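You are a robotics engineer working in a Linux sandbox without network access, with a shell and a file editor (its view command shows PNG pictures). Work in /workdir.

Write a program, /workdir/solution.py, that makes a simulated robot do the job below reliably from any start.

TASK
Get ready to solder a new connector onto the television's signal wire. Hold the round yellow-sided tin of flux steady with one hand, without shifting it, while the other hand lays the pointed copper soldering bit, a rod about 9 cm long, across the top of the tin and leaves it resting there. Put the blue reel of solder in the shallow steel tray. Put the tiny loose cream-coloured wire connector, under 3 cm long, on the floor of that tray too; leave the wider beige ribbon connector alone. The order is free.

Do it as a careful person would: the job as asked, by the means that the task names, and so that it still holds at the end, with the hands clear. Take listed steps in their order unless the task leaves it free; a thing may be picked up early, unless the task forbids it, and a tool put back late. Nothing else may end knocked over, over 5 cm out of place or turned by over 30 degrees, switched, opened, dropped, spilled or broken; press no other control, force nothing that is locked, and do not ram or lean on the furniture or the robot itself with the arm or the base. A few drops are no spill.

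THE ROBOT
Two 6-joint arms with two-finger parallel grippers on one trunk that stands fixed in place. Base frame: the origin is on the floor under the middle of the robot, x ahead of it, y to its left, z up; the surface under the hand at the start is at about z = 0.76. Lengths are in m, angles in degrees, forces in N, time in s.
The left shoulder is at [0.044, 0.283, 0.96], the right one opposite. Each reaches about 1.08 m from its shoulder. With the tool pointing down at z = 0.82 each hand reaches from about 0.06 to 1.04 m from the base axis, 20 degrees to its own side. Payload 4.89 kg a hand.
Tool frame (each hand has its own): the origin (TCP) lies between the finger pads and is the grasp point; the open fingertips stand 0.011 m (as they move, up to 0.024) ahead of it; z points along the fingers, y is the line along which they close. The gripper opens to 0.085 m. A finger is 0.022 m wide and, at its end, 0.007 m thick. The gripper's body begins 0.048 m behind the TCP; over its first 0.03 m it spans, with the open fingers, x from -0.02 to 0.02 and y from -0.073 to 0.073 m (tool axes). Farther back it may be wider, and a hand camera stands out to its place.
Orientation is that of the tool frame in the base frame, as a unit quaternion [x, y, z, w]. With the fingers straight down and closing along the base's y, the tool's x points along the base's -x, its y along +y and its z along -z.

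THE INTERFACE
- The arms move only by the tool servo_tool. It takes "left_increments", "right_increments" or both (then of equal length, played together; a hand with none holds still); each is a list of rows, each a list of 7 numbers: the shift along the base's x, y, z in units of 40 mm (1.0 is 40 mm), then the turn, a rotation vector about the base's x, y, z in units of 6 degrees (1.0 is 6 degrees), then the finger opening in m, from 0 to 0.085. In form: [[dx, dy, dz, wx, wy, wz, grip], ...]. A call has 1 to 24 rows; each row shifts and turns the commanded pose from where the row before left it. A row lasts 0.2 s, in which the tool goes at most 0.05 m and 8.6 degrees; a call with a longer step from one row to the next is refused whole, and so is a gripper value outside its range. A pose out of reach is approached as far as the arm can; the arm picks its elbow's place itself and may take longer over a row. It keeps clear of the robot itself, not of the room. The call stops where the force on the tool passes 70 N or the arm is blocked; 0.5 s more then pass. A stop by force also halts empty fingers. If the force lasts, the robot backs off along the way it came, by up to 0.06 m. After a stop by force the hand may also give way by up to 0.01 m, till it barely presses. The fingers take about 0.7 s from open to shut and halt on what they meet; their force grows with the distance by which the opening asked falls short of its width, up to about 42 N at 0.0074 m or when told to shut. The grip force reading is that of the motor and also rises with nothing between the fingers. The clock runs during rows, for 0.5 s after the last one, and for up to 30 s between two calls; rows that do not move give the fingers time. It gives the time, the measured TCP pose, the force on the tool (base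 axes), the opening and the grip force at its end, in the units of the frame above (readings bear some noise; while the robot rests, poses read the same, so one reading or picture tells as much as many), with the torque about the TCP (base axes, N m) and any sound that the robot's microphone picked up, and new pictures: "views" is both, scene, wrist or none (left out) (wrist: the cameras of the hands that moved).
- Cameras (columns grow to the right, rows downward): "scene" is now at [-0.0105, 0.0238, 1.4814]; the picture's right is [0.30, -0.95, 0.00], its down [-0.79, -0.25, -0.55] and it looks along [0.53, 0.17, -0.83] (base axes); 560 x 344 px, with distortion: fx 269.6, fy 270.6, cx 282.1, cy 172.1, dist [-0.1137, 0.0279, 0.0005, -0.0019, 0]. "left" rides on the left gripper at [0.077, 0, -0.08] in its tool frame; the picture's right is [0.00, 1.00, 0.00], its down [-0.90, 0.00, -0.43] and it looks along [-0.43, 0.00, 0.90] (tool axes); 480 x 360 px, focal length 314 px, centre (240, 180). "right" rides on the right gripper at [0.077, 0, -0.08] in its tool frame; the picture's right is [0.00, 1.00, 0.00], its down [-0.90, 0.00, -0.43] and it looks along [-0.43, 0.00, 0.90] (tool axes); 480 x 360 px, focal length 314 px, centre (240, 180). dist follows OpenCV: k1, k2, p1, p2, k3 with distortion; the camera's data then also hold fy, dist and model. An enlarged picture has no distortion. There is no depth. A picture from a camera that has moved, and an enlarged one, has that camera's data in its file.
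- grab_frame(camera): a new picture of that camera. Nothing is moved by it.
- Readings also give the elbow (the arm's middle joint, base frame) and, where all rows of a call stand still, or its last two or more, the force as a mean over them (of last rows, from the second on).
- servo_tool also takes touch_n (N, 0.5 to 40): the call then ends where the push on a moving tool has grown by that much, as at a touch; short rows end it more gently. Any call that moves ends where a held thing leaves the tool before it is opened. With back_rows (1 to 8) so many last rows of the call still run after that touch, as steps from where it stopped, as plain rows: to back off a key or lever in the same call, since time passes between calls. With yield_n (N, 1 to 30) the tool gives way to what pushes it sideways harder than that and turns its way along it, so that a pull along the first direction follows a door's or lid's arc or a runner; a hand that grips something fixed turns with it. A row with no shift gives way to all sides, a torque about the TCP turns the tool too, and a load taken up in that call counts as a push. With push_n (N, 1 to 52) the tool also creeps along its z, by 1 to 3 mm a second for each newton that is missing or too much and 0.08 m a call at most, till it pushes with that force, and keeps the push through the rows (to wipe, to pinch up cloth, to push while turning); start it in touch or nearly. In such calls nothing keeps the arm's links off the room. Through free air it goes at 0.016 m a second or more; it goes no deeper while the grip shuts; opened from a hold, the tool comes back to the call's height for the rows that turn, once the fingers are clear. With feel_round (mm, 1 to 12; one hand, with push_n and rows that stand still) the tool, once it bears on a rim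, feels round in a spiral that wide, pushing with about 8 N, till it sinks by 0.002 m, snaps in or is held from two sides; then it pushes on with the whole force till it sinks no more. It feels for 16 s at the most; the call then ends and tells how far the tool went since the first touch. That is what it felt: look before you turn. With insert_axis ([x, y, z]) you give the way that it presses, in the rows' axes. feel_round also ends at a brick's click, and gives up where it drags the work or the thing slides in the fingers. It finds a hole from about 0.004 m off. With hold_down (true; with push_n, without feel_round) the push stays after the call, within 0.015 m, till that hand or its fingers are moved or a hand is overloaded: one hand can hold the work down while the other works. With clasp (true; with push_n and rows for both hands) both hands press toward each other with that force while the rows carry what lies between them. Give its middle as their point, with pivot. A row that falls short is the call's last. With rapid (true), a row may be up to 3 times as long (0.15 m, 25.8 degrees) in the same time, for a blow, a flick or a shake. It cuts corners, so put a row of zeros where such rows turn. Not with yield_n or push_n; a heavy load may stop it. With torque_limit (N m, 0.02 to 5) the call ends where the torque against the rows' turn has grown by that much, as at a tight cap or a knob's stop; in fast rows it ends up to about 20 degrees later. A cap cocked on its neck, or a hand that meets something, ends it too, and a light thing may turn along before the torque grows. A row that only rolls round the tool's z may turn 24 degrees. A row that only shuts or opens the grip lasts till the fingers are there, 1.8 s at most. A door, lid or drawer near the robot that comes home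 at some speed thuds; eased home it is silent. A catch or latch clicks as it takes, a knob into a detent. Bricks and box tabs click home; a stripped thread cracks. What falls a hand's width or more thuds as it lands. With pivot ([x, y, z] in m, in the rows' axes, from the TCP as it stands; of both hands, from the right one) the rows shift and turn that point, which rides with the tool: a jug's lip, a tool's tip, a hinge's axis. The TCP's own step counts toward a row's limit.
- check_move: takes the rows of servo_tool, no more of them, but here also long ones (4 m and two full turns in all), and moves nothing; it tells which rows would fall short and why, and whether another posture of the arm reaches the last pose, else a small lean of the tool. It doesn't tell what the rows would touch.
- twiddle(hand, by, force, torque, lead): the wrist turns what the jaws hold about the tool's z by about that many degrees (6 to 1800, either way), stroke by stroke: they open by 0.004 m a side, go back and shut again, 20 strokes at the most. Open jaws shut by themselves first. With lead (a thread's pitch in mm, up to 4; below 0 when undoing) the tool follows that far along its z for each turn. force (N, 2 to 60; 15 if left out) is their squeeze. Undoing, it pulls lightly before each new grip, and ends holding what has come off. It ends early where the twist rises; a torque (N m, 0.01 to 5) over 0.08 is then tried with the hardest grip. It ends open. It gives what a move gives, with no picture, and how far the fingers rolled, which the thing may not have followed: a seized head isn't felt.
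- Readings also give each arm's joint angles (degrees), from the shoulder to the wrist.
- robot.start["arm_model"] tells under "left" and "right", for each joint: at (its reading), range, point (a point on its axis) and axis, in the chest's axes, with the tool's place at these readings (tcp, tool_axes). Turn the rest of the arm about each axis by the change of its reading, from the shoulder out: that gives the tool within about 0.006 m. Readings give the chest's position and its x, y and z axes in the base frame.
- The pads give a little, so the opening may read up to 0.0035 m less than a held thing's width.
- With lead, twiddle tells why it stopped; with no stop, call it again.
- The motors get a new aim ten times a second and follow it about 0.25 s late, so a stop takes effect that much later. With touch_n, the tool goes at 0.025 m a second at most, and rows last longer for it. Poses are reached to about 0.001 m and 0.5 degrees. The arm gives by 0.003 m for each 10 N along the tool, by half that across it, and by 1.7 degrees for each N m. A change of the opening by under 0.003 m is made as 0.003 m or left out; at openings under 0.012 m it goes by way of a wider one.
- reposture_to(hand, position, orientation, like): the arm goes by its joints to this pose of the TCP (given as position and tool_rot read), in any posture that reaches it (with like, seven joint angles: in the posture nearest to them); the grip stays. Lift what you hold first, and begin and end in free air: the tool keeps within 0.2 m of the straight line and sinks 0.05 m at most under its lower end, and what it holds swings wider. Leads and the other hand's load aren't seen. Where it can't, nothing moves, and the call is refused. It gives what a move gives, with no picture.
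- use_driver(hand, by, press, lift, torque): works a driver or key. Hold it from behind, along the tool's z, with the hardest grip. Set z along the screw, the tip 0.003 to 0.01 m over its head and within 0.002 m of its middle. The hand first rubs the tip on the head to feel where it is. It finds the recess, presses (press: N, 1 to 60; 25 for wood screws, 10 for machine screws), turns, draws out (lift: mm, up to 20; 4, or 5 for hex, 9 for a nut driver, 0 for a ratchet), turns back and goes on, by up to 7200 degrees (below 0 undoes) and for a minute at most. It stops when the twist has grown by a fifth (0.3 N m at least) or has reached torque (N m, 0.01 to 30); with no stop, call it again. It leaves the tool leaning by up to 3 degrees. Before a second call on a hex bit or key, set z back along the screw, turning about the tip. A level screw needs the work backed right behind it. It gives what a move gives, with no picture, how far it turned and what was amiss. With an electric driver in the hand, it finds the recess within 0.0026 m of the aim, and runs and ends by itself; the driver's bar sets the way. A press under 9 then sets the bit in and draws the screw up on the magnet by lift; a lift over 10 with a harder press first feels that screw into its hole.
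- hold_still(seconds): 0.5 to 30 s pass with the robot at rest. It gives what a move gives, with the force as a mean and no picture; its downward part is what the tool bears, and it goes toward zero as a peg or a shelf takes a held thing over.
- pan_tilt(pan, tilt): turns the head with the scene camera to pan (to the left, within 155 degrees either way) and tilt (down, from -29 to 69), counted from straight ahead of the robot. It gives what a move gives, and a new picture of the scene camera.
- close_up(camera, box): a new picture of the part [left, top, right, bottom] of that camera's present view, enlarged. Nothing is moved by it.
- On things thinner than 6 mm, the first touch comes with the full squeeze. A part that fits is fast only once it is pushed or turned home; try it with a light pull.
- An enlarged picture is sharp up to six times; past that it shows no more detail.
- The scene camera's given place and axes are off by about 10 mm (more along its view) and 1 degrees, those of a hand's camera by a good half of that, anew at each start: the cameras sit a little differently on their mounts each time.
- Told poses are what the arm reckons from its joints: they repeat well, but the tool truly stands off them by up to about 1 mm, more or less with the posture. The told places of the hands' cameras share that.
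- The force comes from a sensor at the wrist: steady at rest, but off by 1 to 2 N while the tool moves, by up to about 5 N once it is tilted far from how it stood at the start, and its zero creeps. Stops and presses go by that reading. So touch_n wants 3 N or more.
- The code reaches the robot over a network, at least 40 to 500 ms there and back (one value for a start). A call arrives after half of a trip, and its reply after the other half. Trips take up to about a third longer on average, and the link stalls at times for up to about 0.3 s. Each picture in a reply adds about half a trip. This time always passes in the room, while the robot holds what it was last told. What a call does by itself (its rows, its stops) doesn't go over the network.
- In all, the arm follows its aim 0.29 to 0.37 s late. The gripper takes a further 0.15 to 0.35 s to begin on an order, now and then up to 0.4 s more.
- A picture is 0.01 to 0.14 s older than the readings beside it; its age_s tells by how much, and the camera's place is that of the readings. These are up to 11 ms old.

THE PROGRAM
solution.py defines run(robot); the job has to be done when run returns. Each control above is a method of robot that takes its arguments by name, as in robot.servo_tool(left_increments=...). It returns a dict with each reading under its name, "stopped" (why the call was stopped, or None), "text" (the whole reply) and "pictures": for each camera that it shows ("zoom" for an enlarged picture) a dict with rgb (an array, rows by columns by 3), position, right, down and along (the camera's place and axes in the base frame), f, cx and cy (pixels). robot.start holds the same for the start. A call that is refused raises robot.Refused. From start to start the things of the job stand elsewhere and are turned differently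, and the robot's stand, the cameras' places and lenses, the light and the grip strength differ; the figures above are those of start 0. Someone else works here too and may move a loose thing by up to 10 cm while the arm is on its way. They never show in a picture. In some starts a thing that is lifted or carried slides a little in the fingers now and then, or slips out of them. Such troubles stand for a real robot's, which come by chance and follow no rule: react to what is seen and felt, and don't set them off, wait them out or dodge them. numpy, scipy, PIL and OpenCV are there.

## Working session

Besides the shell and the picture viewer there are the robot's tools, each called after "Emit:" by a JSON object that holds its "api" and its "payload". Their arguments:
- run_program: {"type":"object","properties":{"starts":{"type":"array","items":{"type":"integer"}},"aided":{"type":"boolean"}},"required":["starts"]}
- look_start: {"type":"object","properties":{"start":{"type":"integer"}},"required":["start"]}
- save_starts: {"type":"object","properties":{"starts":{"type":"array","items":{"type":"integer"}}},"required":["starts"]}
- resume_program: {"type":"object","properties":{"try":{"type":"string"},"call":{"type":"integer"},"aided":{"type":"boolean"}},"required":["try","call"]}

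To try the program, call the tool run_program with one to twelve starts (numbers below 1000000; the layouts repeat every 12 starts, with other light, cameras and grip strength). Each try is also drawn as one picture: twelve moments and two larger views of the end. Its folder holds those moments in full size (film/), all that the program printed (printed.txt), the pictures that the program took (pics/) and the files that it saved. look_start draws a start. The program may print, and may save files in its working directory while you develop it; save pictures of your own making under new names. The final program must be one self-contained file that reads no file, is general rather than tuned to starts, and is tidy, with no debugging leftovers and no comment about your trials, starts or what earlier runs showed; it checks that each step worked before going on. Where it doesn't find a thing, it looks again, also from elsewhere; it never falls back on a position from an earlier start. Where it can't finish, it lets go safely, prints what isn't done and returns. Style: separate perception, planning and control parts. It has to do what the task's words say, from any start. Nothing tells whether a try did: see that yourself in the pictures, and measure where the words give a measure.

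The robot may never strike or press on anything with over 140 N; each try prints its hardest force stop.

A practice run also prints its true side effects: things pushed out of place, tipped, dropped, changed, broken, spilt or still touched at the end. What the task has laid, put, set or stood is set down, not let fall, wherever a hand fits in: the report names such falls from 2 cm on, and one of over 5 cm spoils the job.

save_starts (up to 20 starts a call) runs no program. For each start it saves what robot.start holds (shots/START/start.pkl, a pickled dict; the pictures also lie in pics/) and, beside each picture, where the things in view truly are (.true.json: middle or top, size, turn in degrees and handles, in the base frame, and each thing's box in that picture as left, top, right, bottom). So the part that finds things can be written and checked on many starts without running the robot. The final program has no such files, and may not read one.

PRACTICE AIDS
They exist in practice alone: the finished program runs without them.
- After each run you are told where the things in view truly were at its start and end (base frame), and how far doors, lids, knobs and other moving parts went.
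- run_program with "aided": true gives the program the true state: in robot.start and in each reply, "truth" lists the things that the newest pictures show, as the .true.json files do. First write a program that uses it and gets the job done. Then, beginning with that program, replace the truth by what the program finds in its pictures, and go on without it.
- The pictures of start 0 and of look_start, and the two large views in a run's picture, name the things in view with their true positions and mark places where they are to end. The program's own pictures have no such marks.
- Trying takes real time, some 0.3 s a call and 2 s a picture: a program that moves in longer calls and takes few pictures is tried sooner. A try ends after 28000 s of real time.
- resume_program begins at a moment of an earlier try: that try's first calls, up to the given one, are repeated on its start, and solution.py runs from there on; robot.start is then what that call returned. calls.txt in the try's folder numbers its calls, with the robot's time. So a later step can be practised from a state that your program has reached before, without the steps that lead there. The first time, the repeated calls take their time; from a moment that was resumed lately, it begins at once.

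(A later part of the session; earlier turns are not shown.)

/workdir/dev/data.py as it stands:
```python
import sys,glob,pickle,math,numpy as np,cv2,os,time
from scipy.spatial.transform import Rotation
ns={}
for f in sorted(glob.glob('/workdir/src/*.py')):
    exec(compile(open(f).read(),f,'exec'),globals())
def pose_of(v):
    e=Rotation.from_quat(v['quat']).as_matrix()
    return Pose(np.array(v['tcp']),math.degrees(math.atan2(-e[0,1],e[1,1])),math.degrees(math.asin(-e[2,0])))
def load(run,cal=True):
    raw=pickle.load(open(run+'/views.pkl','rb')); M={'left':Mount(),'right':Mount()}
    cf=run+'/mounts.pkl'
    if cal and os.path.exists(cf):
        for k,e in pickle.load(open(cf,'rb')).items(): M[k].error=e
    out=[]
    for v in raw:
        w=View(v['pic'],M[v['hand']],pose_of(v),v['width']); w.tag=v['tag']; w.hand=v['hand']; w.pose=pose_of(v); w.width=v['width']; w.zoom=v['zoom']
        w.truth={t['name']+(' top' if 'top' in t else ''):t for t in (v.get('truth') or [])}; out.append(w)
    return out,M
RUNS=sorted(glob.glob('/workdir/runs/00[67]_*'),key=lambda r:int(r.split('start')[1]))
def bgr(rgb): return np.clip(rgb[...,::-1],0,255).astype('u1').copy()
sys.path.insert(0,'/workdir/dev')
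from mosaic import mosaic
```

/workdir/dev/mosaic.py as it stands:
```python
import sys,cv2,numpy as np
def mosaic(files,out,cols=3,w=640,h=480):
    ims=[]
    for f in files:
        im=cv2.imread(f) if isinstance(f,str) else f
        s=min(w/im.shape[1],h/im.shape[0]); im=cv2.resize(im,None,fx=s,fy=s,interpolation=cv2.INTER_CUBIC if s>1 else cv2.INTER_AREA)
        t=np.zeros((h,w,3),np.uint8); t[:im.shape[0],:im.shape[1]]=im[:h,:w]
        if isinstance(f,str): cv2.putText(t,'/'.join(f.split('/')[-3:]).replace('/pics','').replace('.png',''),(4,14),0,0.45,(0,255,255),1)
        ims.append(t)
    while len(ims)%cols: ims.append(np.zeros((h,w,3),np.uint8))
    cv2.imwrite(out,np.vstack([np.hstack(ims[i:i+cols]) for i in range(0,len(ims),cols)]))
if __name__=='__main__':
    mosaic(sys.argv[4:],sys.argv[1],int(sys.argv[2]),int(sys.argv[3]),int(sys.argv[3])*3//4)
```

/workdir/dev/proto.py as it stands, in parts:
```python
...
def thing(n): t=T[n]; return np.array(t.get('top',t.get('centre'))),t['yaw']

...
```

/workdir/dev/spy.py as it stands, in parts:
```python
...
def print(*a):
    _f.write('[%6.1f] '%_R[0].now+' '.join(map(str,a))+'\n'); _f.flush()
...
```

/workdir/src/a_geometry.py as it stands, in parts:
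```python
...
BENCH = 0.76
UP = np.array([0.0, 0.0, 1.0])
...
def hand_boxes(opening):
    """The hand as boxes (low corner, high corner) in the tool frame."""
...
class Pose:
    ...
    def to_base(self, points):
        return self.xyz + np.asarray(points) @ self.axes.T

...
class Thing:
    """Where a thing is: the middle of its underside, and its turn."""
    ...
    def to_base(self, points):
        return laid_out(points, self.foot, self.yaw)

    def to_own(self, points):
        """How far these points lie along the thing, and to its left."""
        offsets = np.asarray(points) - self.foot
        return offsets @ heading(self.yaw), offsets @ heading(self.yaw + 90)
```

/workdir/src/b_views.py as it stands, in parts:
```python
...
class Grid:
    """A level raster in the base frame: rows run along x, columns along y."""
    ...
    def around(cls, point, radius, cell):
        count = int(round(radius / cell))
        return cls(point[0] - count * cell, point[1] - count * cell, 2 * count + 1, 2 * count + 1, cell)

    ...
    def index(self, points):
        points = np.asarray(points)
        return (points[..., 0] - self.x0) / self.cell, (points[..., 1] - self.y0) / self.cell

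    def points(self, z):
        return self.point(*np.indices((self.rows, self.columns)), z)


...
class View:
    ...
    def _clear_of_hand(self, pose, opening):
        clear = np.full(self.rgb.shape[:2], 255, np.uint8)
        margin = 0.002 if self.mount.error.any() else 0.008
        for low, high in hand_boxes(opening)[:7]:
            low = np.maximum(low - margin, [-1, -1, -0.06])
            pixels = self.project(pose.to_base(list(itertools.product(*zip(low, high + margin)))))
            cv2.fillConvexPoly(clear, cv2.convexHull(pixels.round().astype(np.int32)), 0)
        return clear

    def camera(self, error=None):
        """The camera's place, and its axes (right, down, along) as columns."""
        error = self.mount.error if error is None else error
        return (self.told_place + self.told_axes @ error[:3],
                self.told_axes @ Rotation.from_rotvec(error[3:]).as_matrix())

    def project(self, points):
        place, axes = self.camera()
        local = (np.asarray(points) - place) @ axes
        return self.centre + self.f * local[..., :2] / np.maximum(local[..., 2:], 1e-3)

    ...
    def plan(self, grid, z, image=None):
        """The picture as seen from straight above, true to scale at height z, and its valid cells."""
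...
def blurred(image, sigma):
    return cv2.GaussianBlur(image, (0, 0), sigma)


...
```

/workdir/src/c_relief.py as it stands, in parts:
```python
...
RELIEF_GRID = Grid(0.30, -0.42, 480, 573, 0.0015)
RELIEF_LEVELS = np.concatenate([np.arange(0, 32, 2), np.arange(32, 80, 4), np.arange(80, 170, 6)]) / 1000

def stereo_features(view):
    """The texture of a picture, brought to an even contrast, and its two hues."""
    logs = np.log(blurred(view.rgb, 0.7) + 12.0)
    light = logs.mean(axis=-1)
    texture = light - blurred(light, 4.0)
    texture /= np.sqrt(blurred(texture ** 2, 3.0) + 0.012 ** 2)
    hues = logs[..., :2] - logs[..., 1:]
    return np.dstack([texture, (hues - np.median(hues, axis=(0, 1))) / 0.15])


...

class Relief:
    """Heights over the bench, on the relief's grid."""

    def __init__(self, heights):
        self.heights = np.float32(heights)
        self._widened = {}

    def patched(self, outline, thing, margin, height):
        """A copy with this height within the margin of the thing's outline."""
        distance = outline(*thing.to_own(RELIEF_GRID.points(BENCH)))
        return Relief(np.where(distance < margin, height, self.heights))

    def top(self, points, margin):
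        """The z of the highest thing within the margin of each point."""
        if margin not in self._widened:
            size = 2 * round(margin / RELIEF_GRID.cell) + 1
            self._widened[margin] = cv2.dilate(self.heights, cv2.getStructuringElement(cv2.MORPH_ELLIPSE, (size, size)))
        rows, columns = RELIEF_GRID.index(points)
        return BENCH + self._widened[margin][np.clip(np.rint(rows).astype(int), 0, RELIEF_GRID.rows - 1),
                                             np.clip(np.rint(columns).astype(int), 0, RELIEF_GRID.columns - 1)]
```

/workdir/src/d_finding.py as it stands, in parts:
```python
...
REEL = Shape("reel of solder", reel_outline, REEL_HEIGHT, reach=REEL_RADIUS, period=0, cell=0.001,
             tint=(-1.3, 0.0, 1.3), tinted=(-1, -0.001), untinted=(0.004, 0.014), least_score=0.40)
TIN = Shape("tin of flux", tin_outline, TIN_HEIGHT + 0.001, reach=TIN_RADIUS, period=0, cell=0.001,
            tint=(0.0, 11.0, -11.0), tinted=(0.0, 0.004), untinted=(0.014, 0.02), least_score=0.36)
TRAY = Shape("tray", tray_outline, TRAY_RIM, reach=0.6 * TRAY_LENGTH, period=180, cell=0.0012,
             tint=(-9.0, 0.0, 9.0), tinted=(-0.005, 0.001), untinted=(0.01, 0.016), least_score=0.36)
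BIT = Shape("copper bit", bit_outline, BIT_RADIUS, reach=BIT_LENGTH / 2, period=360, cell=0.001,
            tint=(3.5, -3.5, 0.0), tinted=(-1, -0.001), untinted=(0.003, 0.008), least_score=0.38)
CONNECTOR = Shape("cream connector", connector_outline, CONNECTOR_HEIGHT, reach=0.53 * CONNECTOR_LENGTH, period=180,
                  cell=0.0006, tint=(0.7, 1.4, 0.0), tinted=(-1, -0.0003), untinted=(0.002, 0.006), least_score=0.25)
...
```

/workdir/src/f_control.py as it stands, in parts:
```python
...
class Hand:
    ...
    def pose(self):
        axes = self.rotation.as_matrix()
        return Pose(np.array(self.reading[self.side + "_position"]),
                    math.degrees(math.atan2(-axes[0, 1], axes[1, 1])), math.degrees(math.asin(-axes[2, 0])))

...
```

View /workdir/view/m.png

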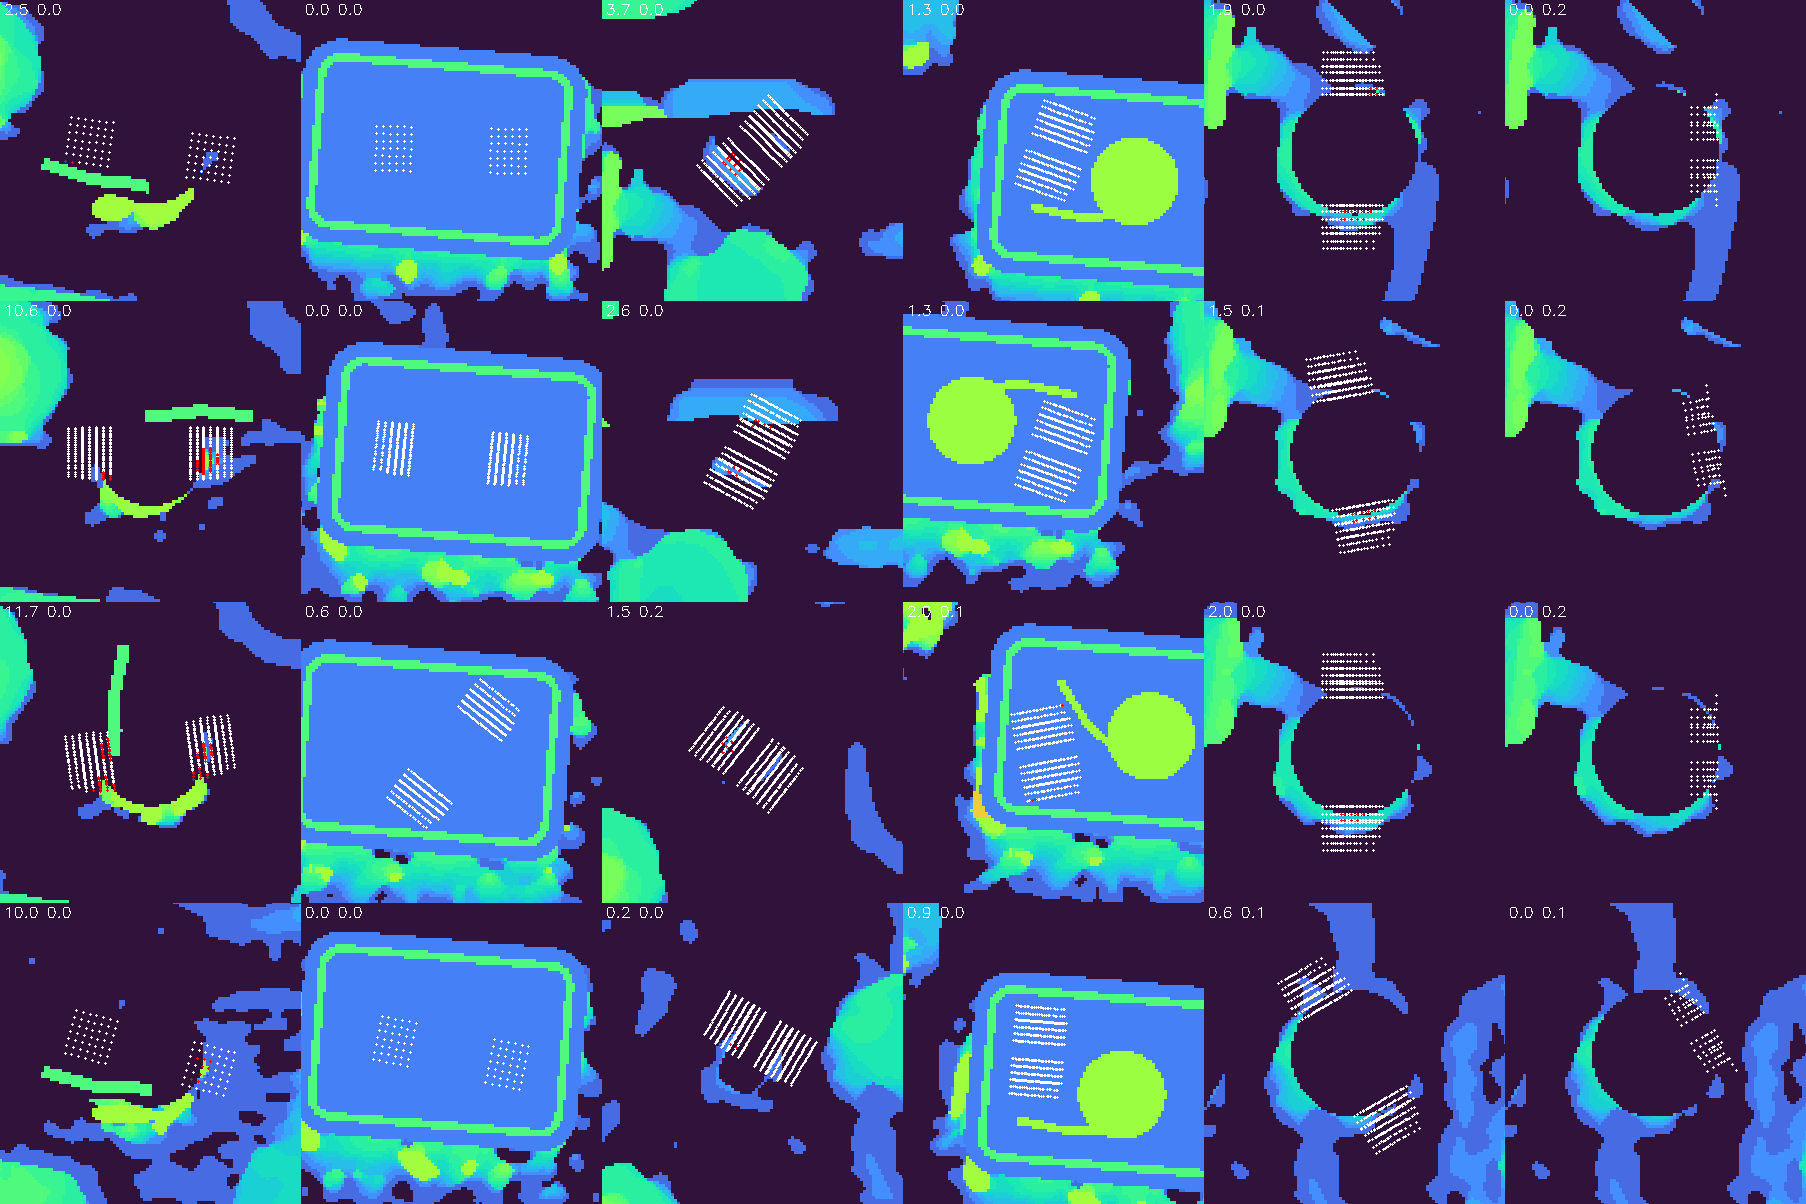

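```bash
cd /workdir && python3 - <<'E'
p='/workdir/src/b_views.py'; s=open(p).read()
s=s.replace('''        clear = np.full(self.rgb.shape[:2], 255, np.uint8)
        margin = 0.002 if self.mount.error.any() else 0.008
        for low, high in hand_boxes(opening)[:7]:
            low = np.maximum(low - margin, [-1, -1, -0.06])
            pixels = self.project(pose.to_base(list(itertools.product(*zip(low, high + margin)))))
            cv2.fillConvexPoly(clear, cv2.convexHull(pixels.round().astype(np.int32)), 0)
        return clear
''','''        margin = 0.002 if self.mount.error.any() else 0.008
        boxes = [(np.maximum(low - margin, [-1, -1, -0.06]), high + margin) for low, high in hand_boxes(opening)[:7]]
        return self.clear_of([pose.to_base(list(itertools.product(*zip(*box)))) for box in boxes])

    def clear_of(self, bodies):
        """The pixels that none of these convex bodies covers; each is given by its corners."""
        clear = np.full(self.rgb.shape[:2], 255, np.uint8)
        for corners in bodies:
            pixels = np.clip(self.project(corners), -9999, 9999)
            cv2.fillConvexPoly(clear, cv2.convexHull(pixels.round().astype(np.int32)), 0)
        return clear
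''')
open(p,'w').write(s)

p='/workdir/src/c_relief.py'; s=open(p).read()
a=s.index('def stereo_features'); b=s.index('class Relief')
s=s[:a]+'''def stereo_features(view, bodies):
    """A picture's texture at an even contrast, its two hues, and which pixels count: not the bodies'."""
    counts = np.float32(cv2.erode(view.clear & view.clear_of(bodies), np.ones((5, 5))) > 0)

    def mean(image, sigma):
        return blurred(image * counts, sigma) / (blurred(counts, sigma) + 1e-4)

    logs = np.log(blurred(view.rgb, 0.7) + 10.0) - view.usual_logs
    light = logs.mean(axis=-1)
    texture = light - mean(light, 3.0)
    texture /= np.sqrt(mean(texture ** 2, 2.0) + 0.012 ** 2)
    return np.dstack([texture, (logs[..., :2] - logs[..., 1:]) / 0.15, counts])


def agreement_at(level, views, features):
    """How alike the views are at each cell, if all that they show lay at this level."""
    sums, squares = np.zeros((2, RELIEF_GRID.rows, RELIEF_GRID.columns, 4), np.float32)
    for view, image in zip(views, features):
        values, valid = view.plan(RELIEF_GRID, BENCH + level, image)
        valid = (valid & (values[..., 3] > 0.99)).view(np.uint8)
        cv2.accumulate(values, sums, valid)
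        cv2.accumulateSquare(values, squares, valid)
    count = sums[..., 3]
    pairs = count * (count - 1)
    weight = 1 / (pairs + 3)
    spread = count[..., None] * squares - sums ** 2
    hue_gap = (spread[..., 1] + spread[..., 2]) * weight
    shared = (sums[..., 0] ** 2 - squares[..., 0]) * weight - 0.25 * hue_gap / (1 + hue_gap)
    energy = squares[..., 0] * np.maximum(count - 1, 0) * weight + 0.25
    return sum(share * blurred(shared, window) / blurred(energy, window) for share, window in ((0.6, 1.6), (0.4, 5.0)))


def measure_relief(views, bodies):
    """The height over the bench of all but the given bodies: the level at which the views agree best."""
    features = [stereo_features(view, bodies) for view in views]
    agreement = np.array([agreement_at(level, views, features) - 0.8 * level for level in RELIEF_LEVELS])
    sure = blurred(agreement.max(axis=0), 4.0) > 0.12
    heights = ndimage.median_filter(RELIEF_LEVELS[agreement.argmax(axis=0)] * sure, 5)
    heights = np.minimum(heights, np.maximum(ndimage.grey_opening(heights, 9), 0.03))
    return np.where(sure, heights, ndimage.maximum_filter(heights * sure, 21))


'''+s[b:]
open(p,'w').write(s)
E
cat > dev/rel.py <<'E'
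exec(open('/workdir/dev/data.py').read())
ims=[]
def body(outline,thing,top):
    P=Grid.around((0,0),0.08,0.001).points(0)[...,:2]; P=P[outline(P[...,0],P[...,1])<0.0015]
    rim=cv2.convexHull(P.astype('f4'))[:,0]; B=thing.to_base(rim); return np.vstack([B,B+top*UP])
for run in sys.argv[1:]:
    V,M=load(run); S=V[:12]; th,H=pickle.load(open(run+'/scene.pkl','rb')); th={k:Thing(*v) for k,v in th.items()}
    L=[(whole_reel_outline,th[REEL.name],.026),(tin_outline,th[TIN.name],.018),(tray_outline,th[TRAY.name],.02),(bit_outline,th[BIT.name],.0104),(plain_connector_outline,th[CONNECTOR.name],.007)]
    t=time.time(); H=measure_relief(S,[body(*l) for l in L]); print(time.time()-t)
    im=cv2.applyColorMap(np.clip(np.sqrt(H/0.12)*255,0,255).astype('u1'),cv2.COLORMAP_TURBO)
    for o,t,_ in L: im[np.abs(o(*t.to_own(RELIEF_GRID.points(BENCH))))<0.0008]=255
    ims.append(im)
mosaic(ims,'/workdir/view/m.png',2,860,720)
E
python3 dev/rel.py runs/012_start1[3578]
```

```text
4.64047908782959
4.0386879444122314
4.774998426437378
5.584011793136597
```

View /workdir/view/m.png

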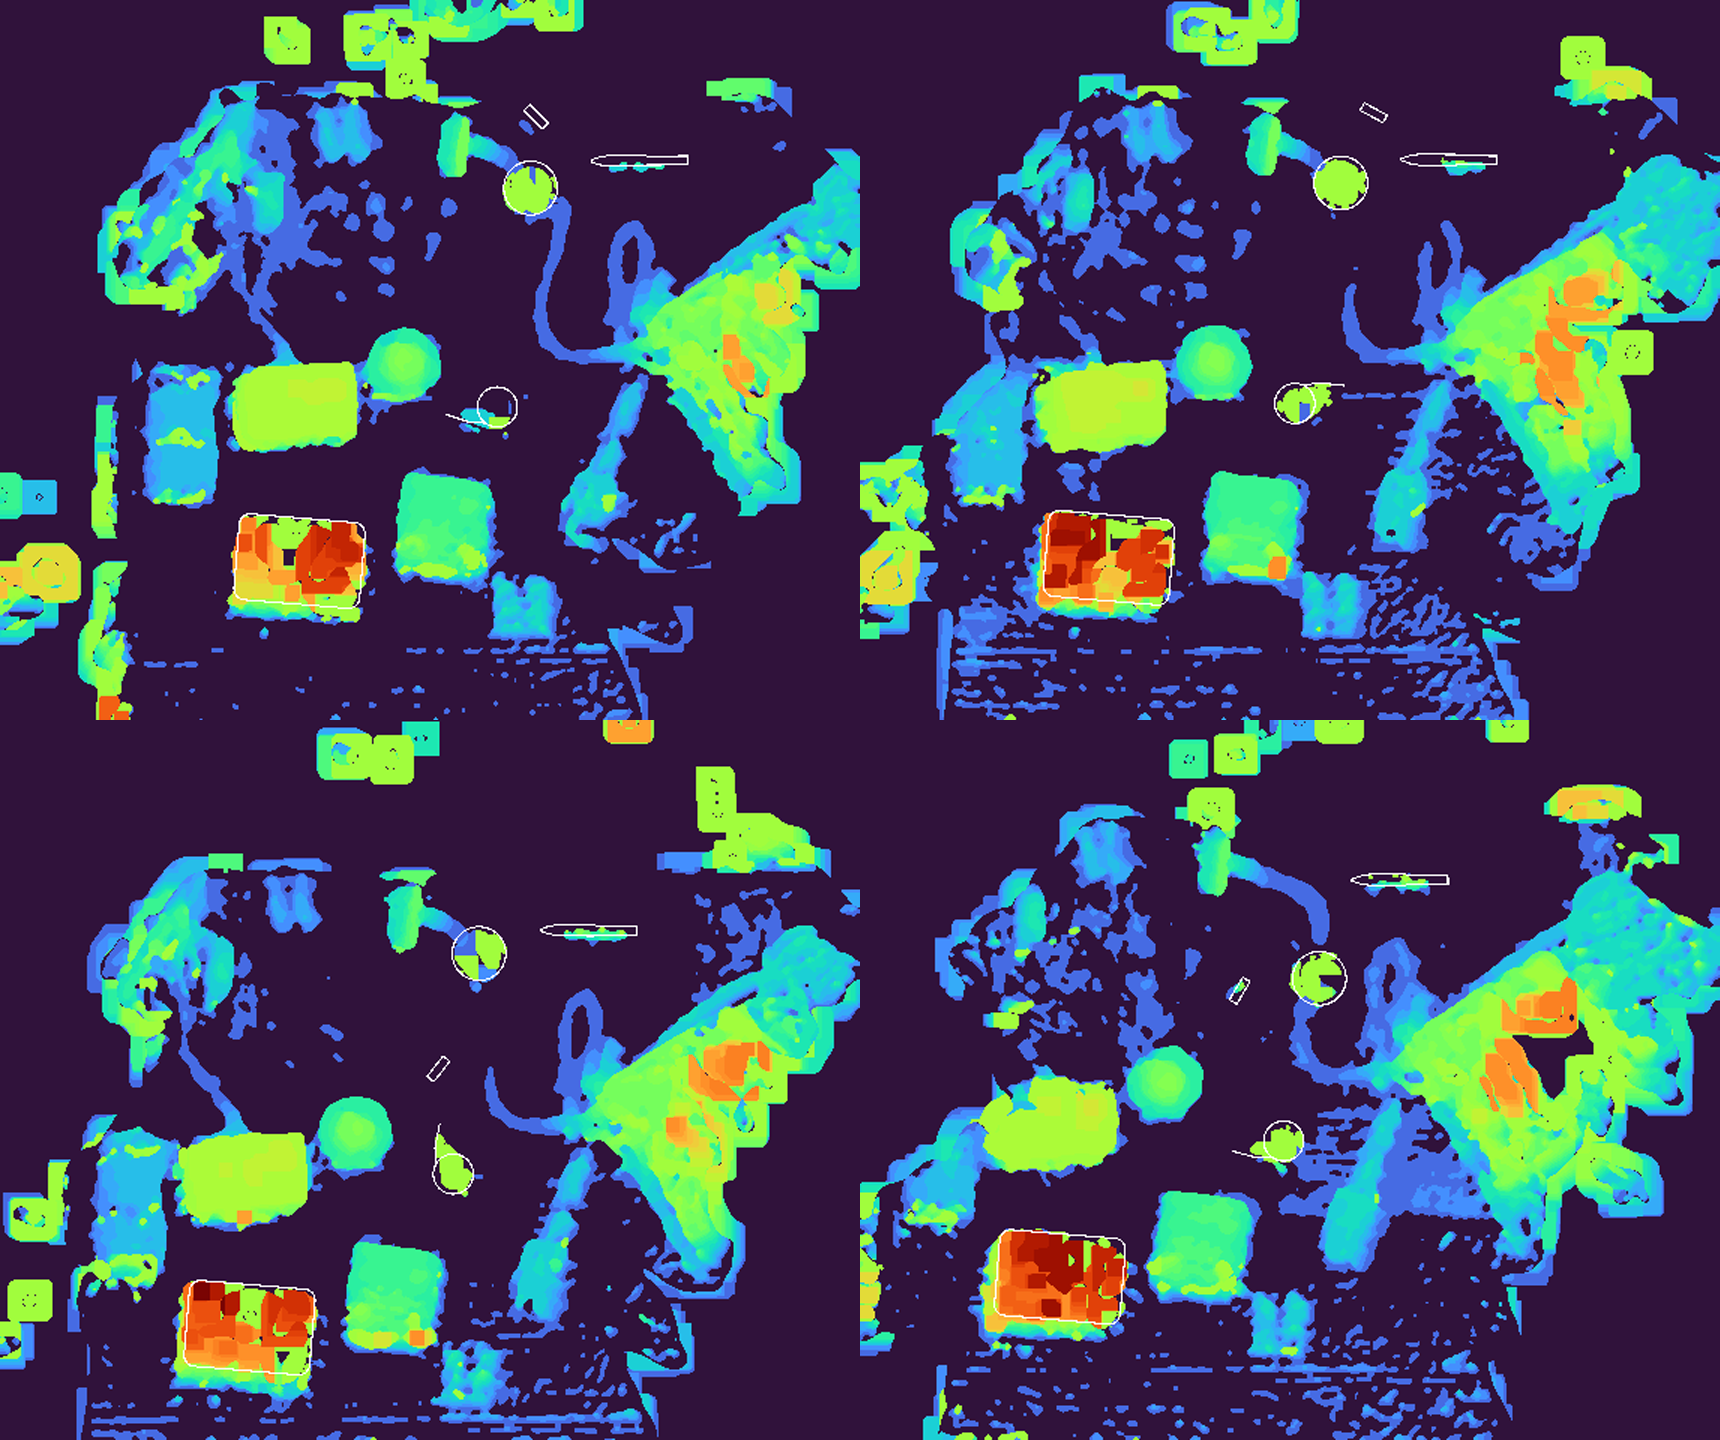

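```bash
cd /workdir && python3 - <<'E'
p='/workdir/src/c_relief.py'; s=open(p).read()
a=s.index('    sure = blurred('); b=s.index('class Relief')
s=s[:a]+'''    balance = sum(np.where(valid, values[..., 3] - 0.6, 0) for values, valid in
                  (view.plan(RELIEF_GRID, BENCH, image) for view, image in zip(views, features)))
    hidden = balance < -0.5
    sure = ndimage.grey_opening(blurred(agreement.max(axis=0), 4.0), 9) > 0.13
    heights = ndimage.median_filter(RELIEF_LEVELS[agreement.argmax(axis=0)] * (sure & ~hidden), 5)
    heights = np.minimum(heights, np.maximum(ndimage.grey_opening(heights, 9), 0.03))
    return np.where(sure | hidden, heights, ndimage.maximum_filter(heights * sure, 21))


'''+s[b:]
open(p,'w').write(s)
E
python3 dev/rel.py runs/012_start1[3578]
```

```text
5.001170635223389
5.5670576095581055
5.5249574184417725
5.562856912612915
```

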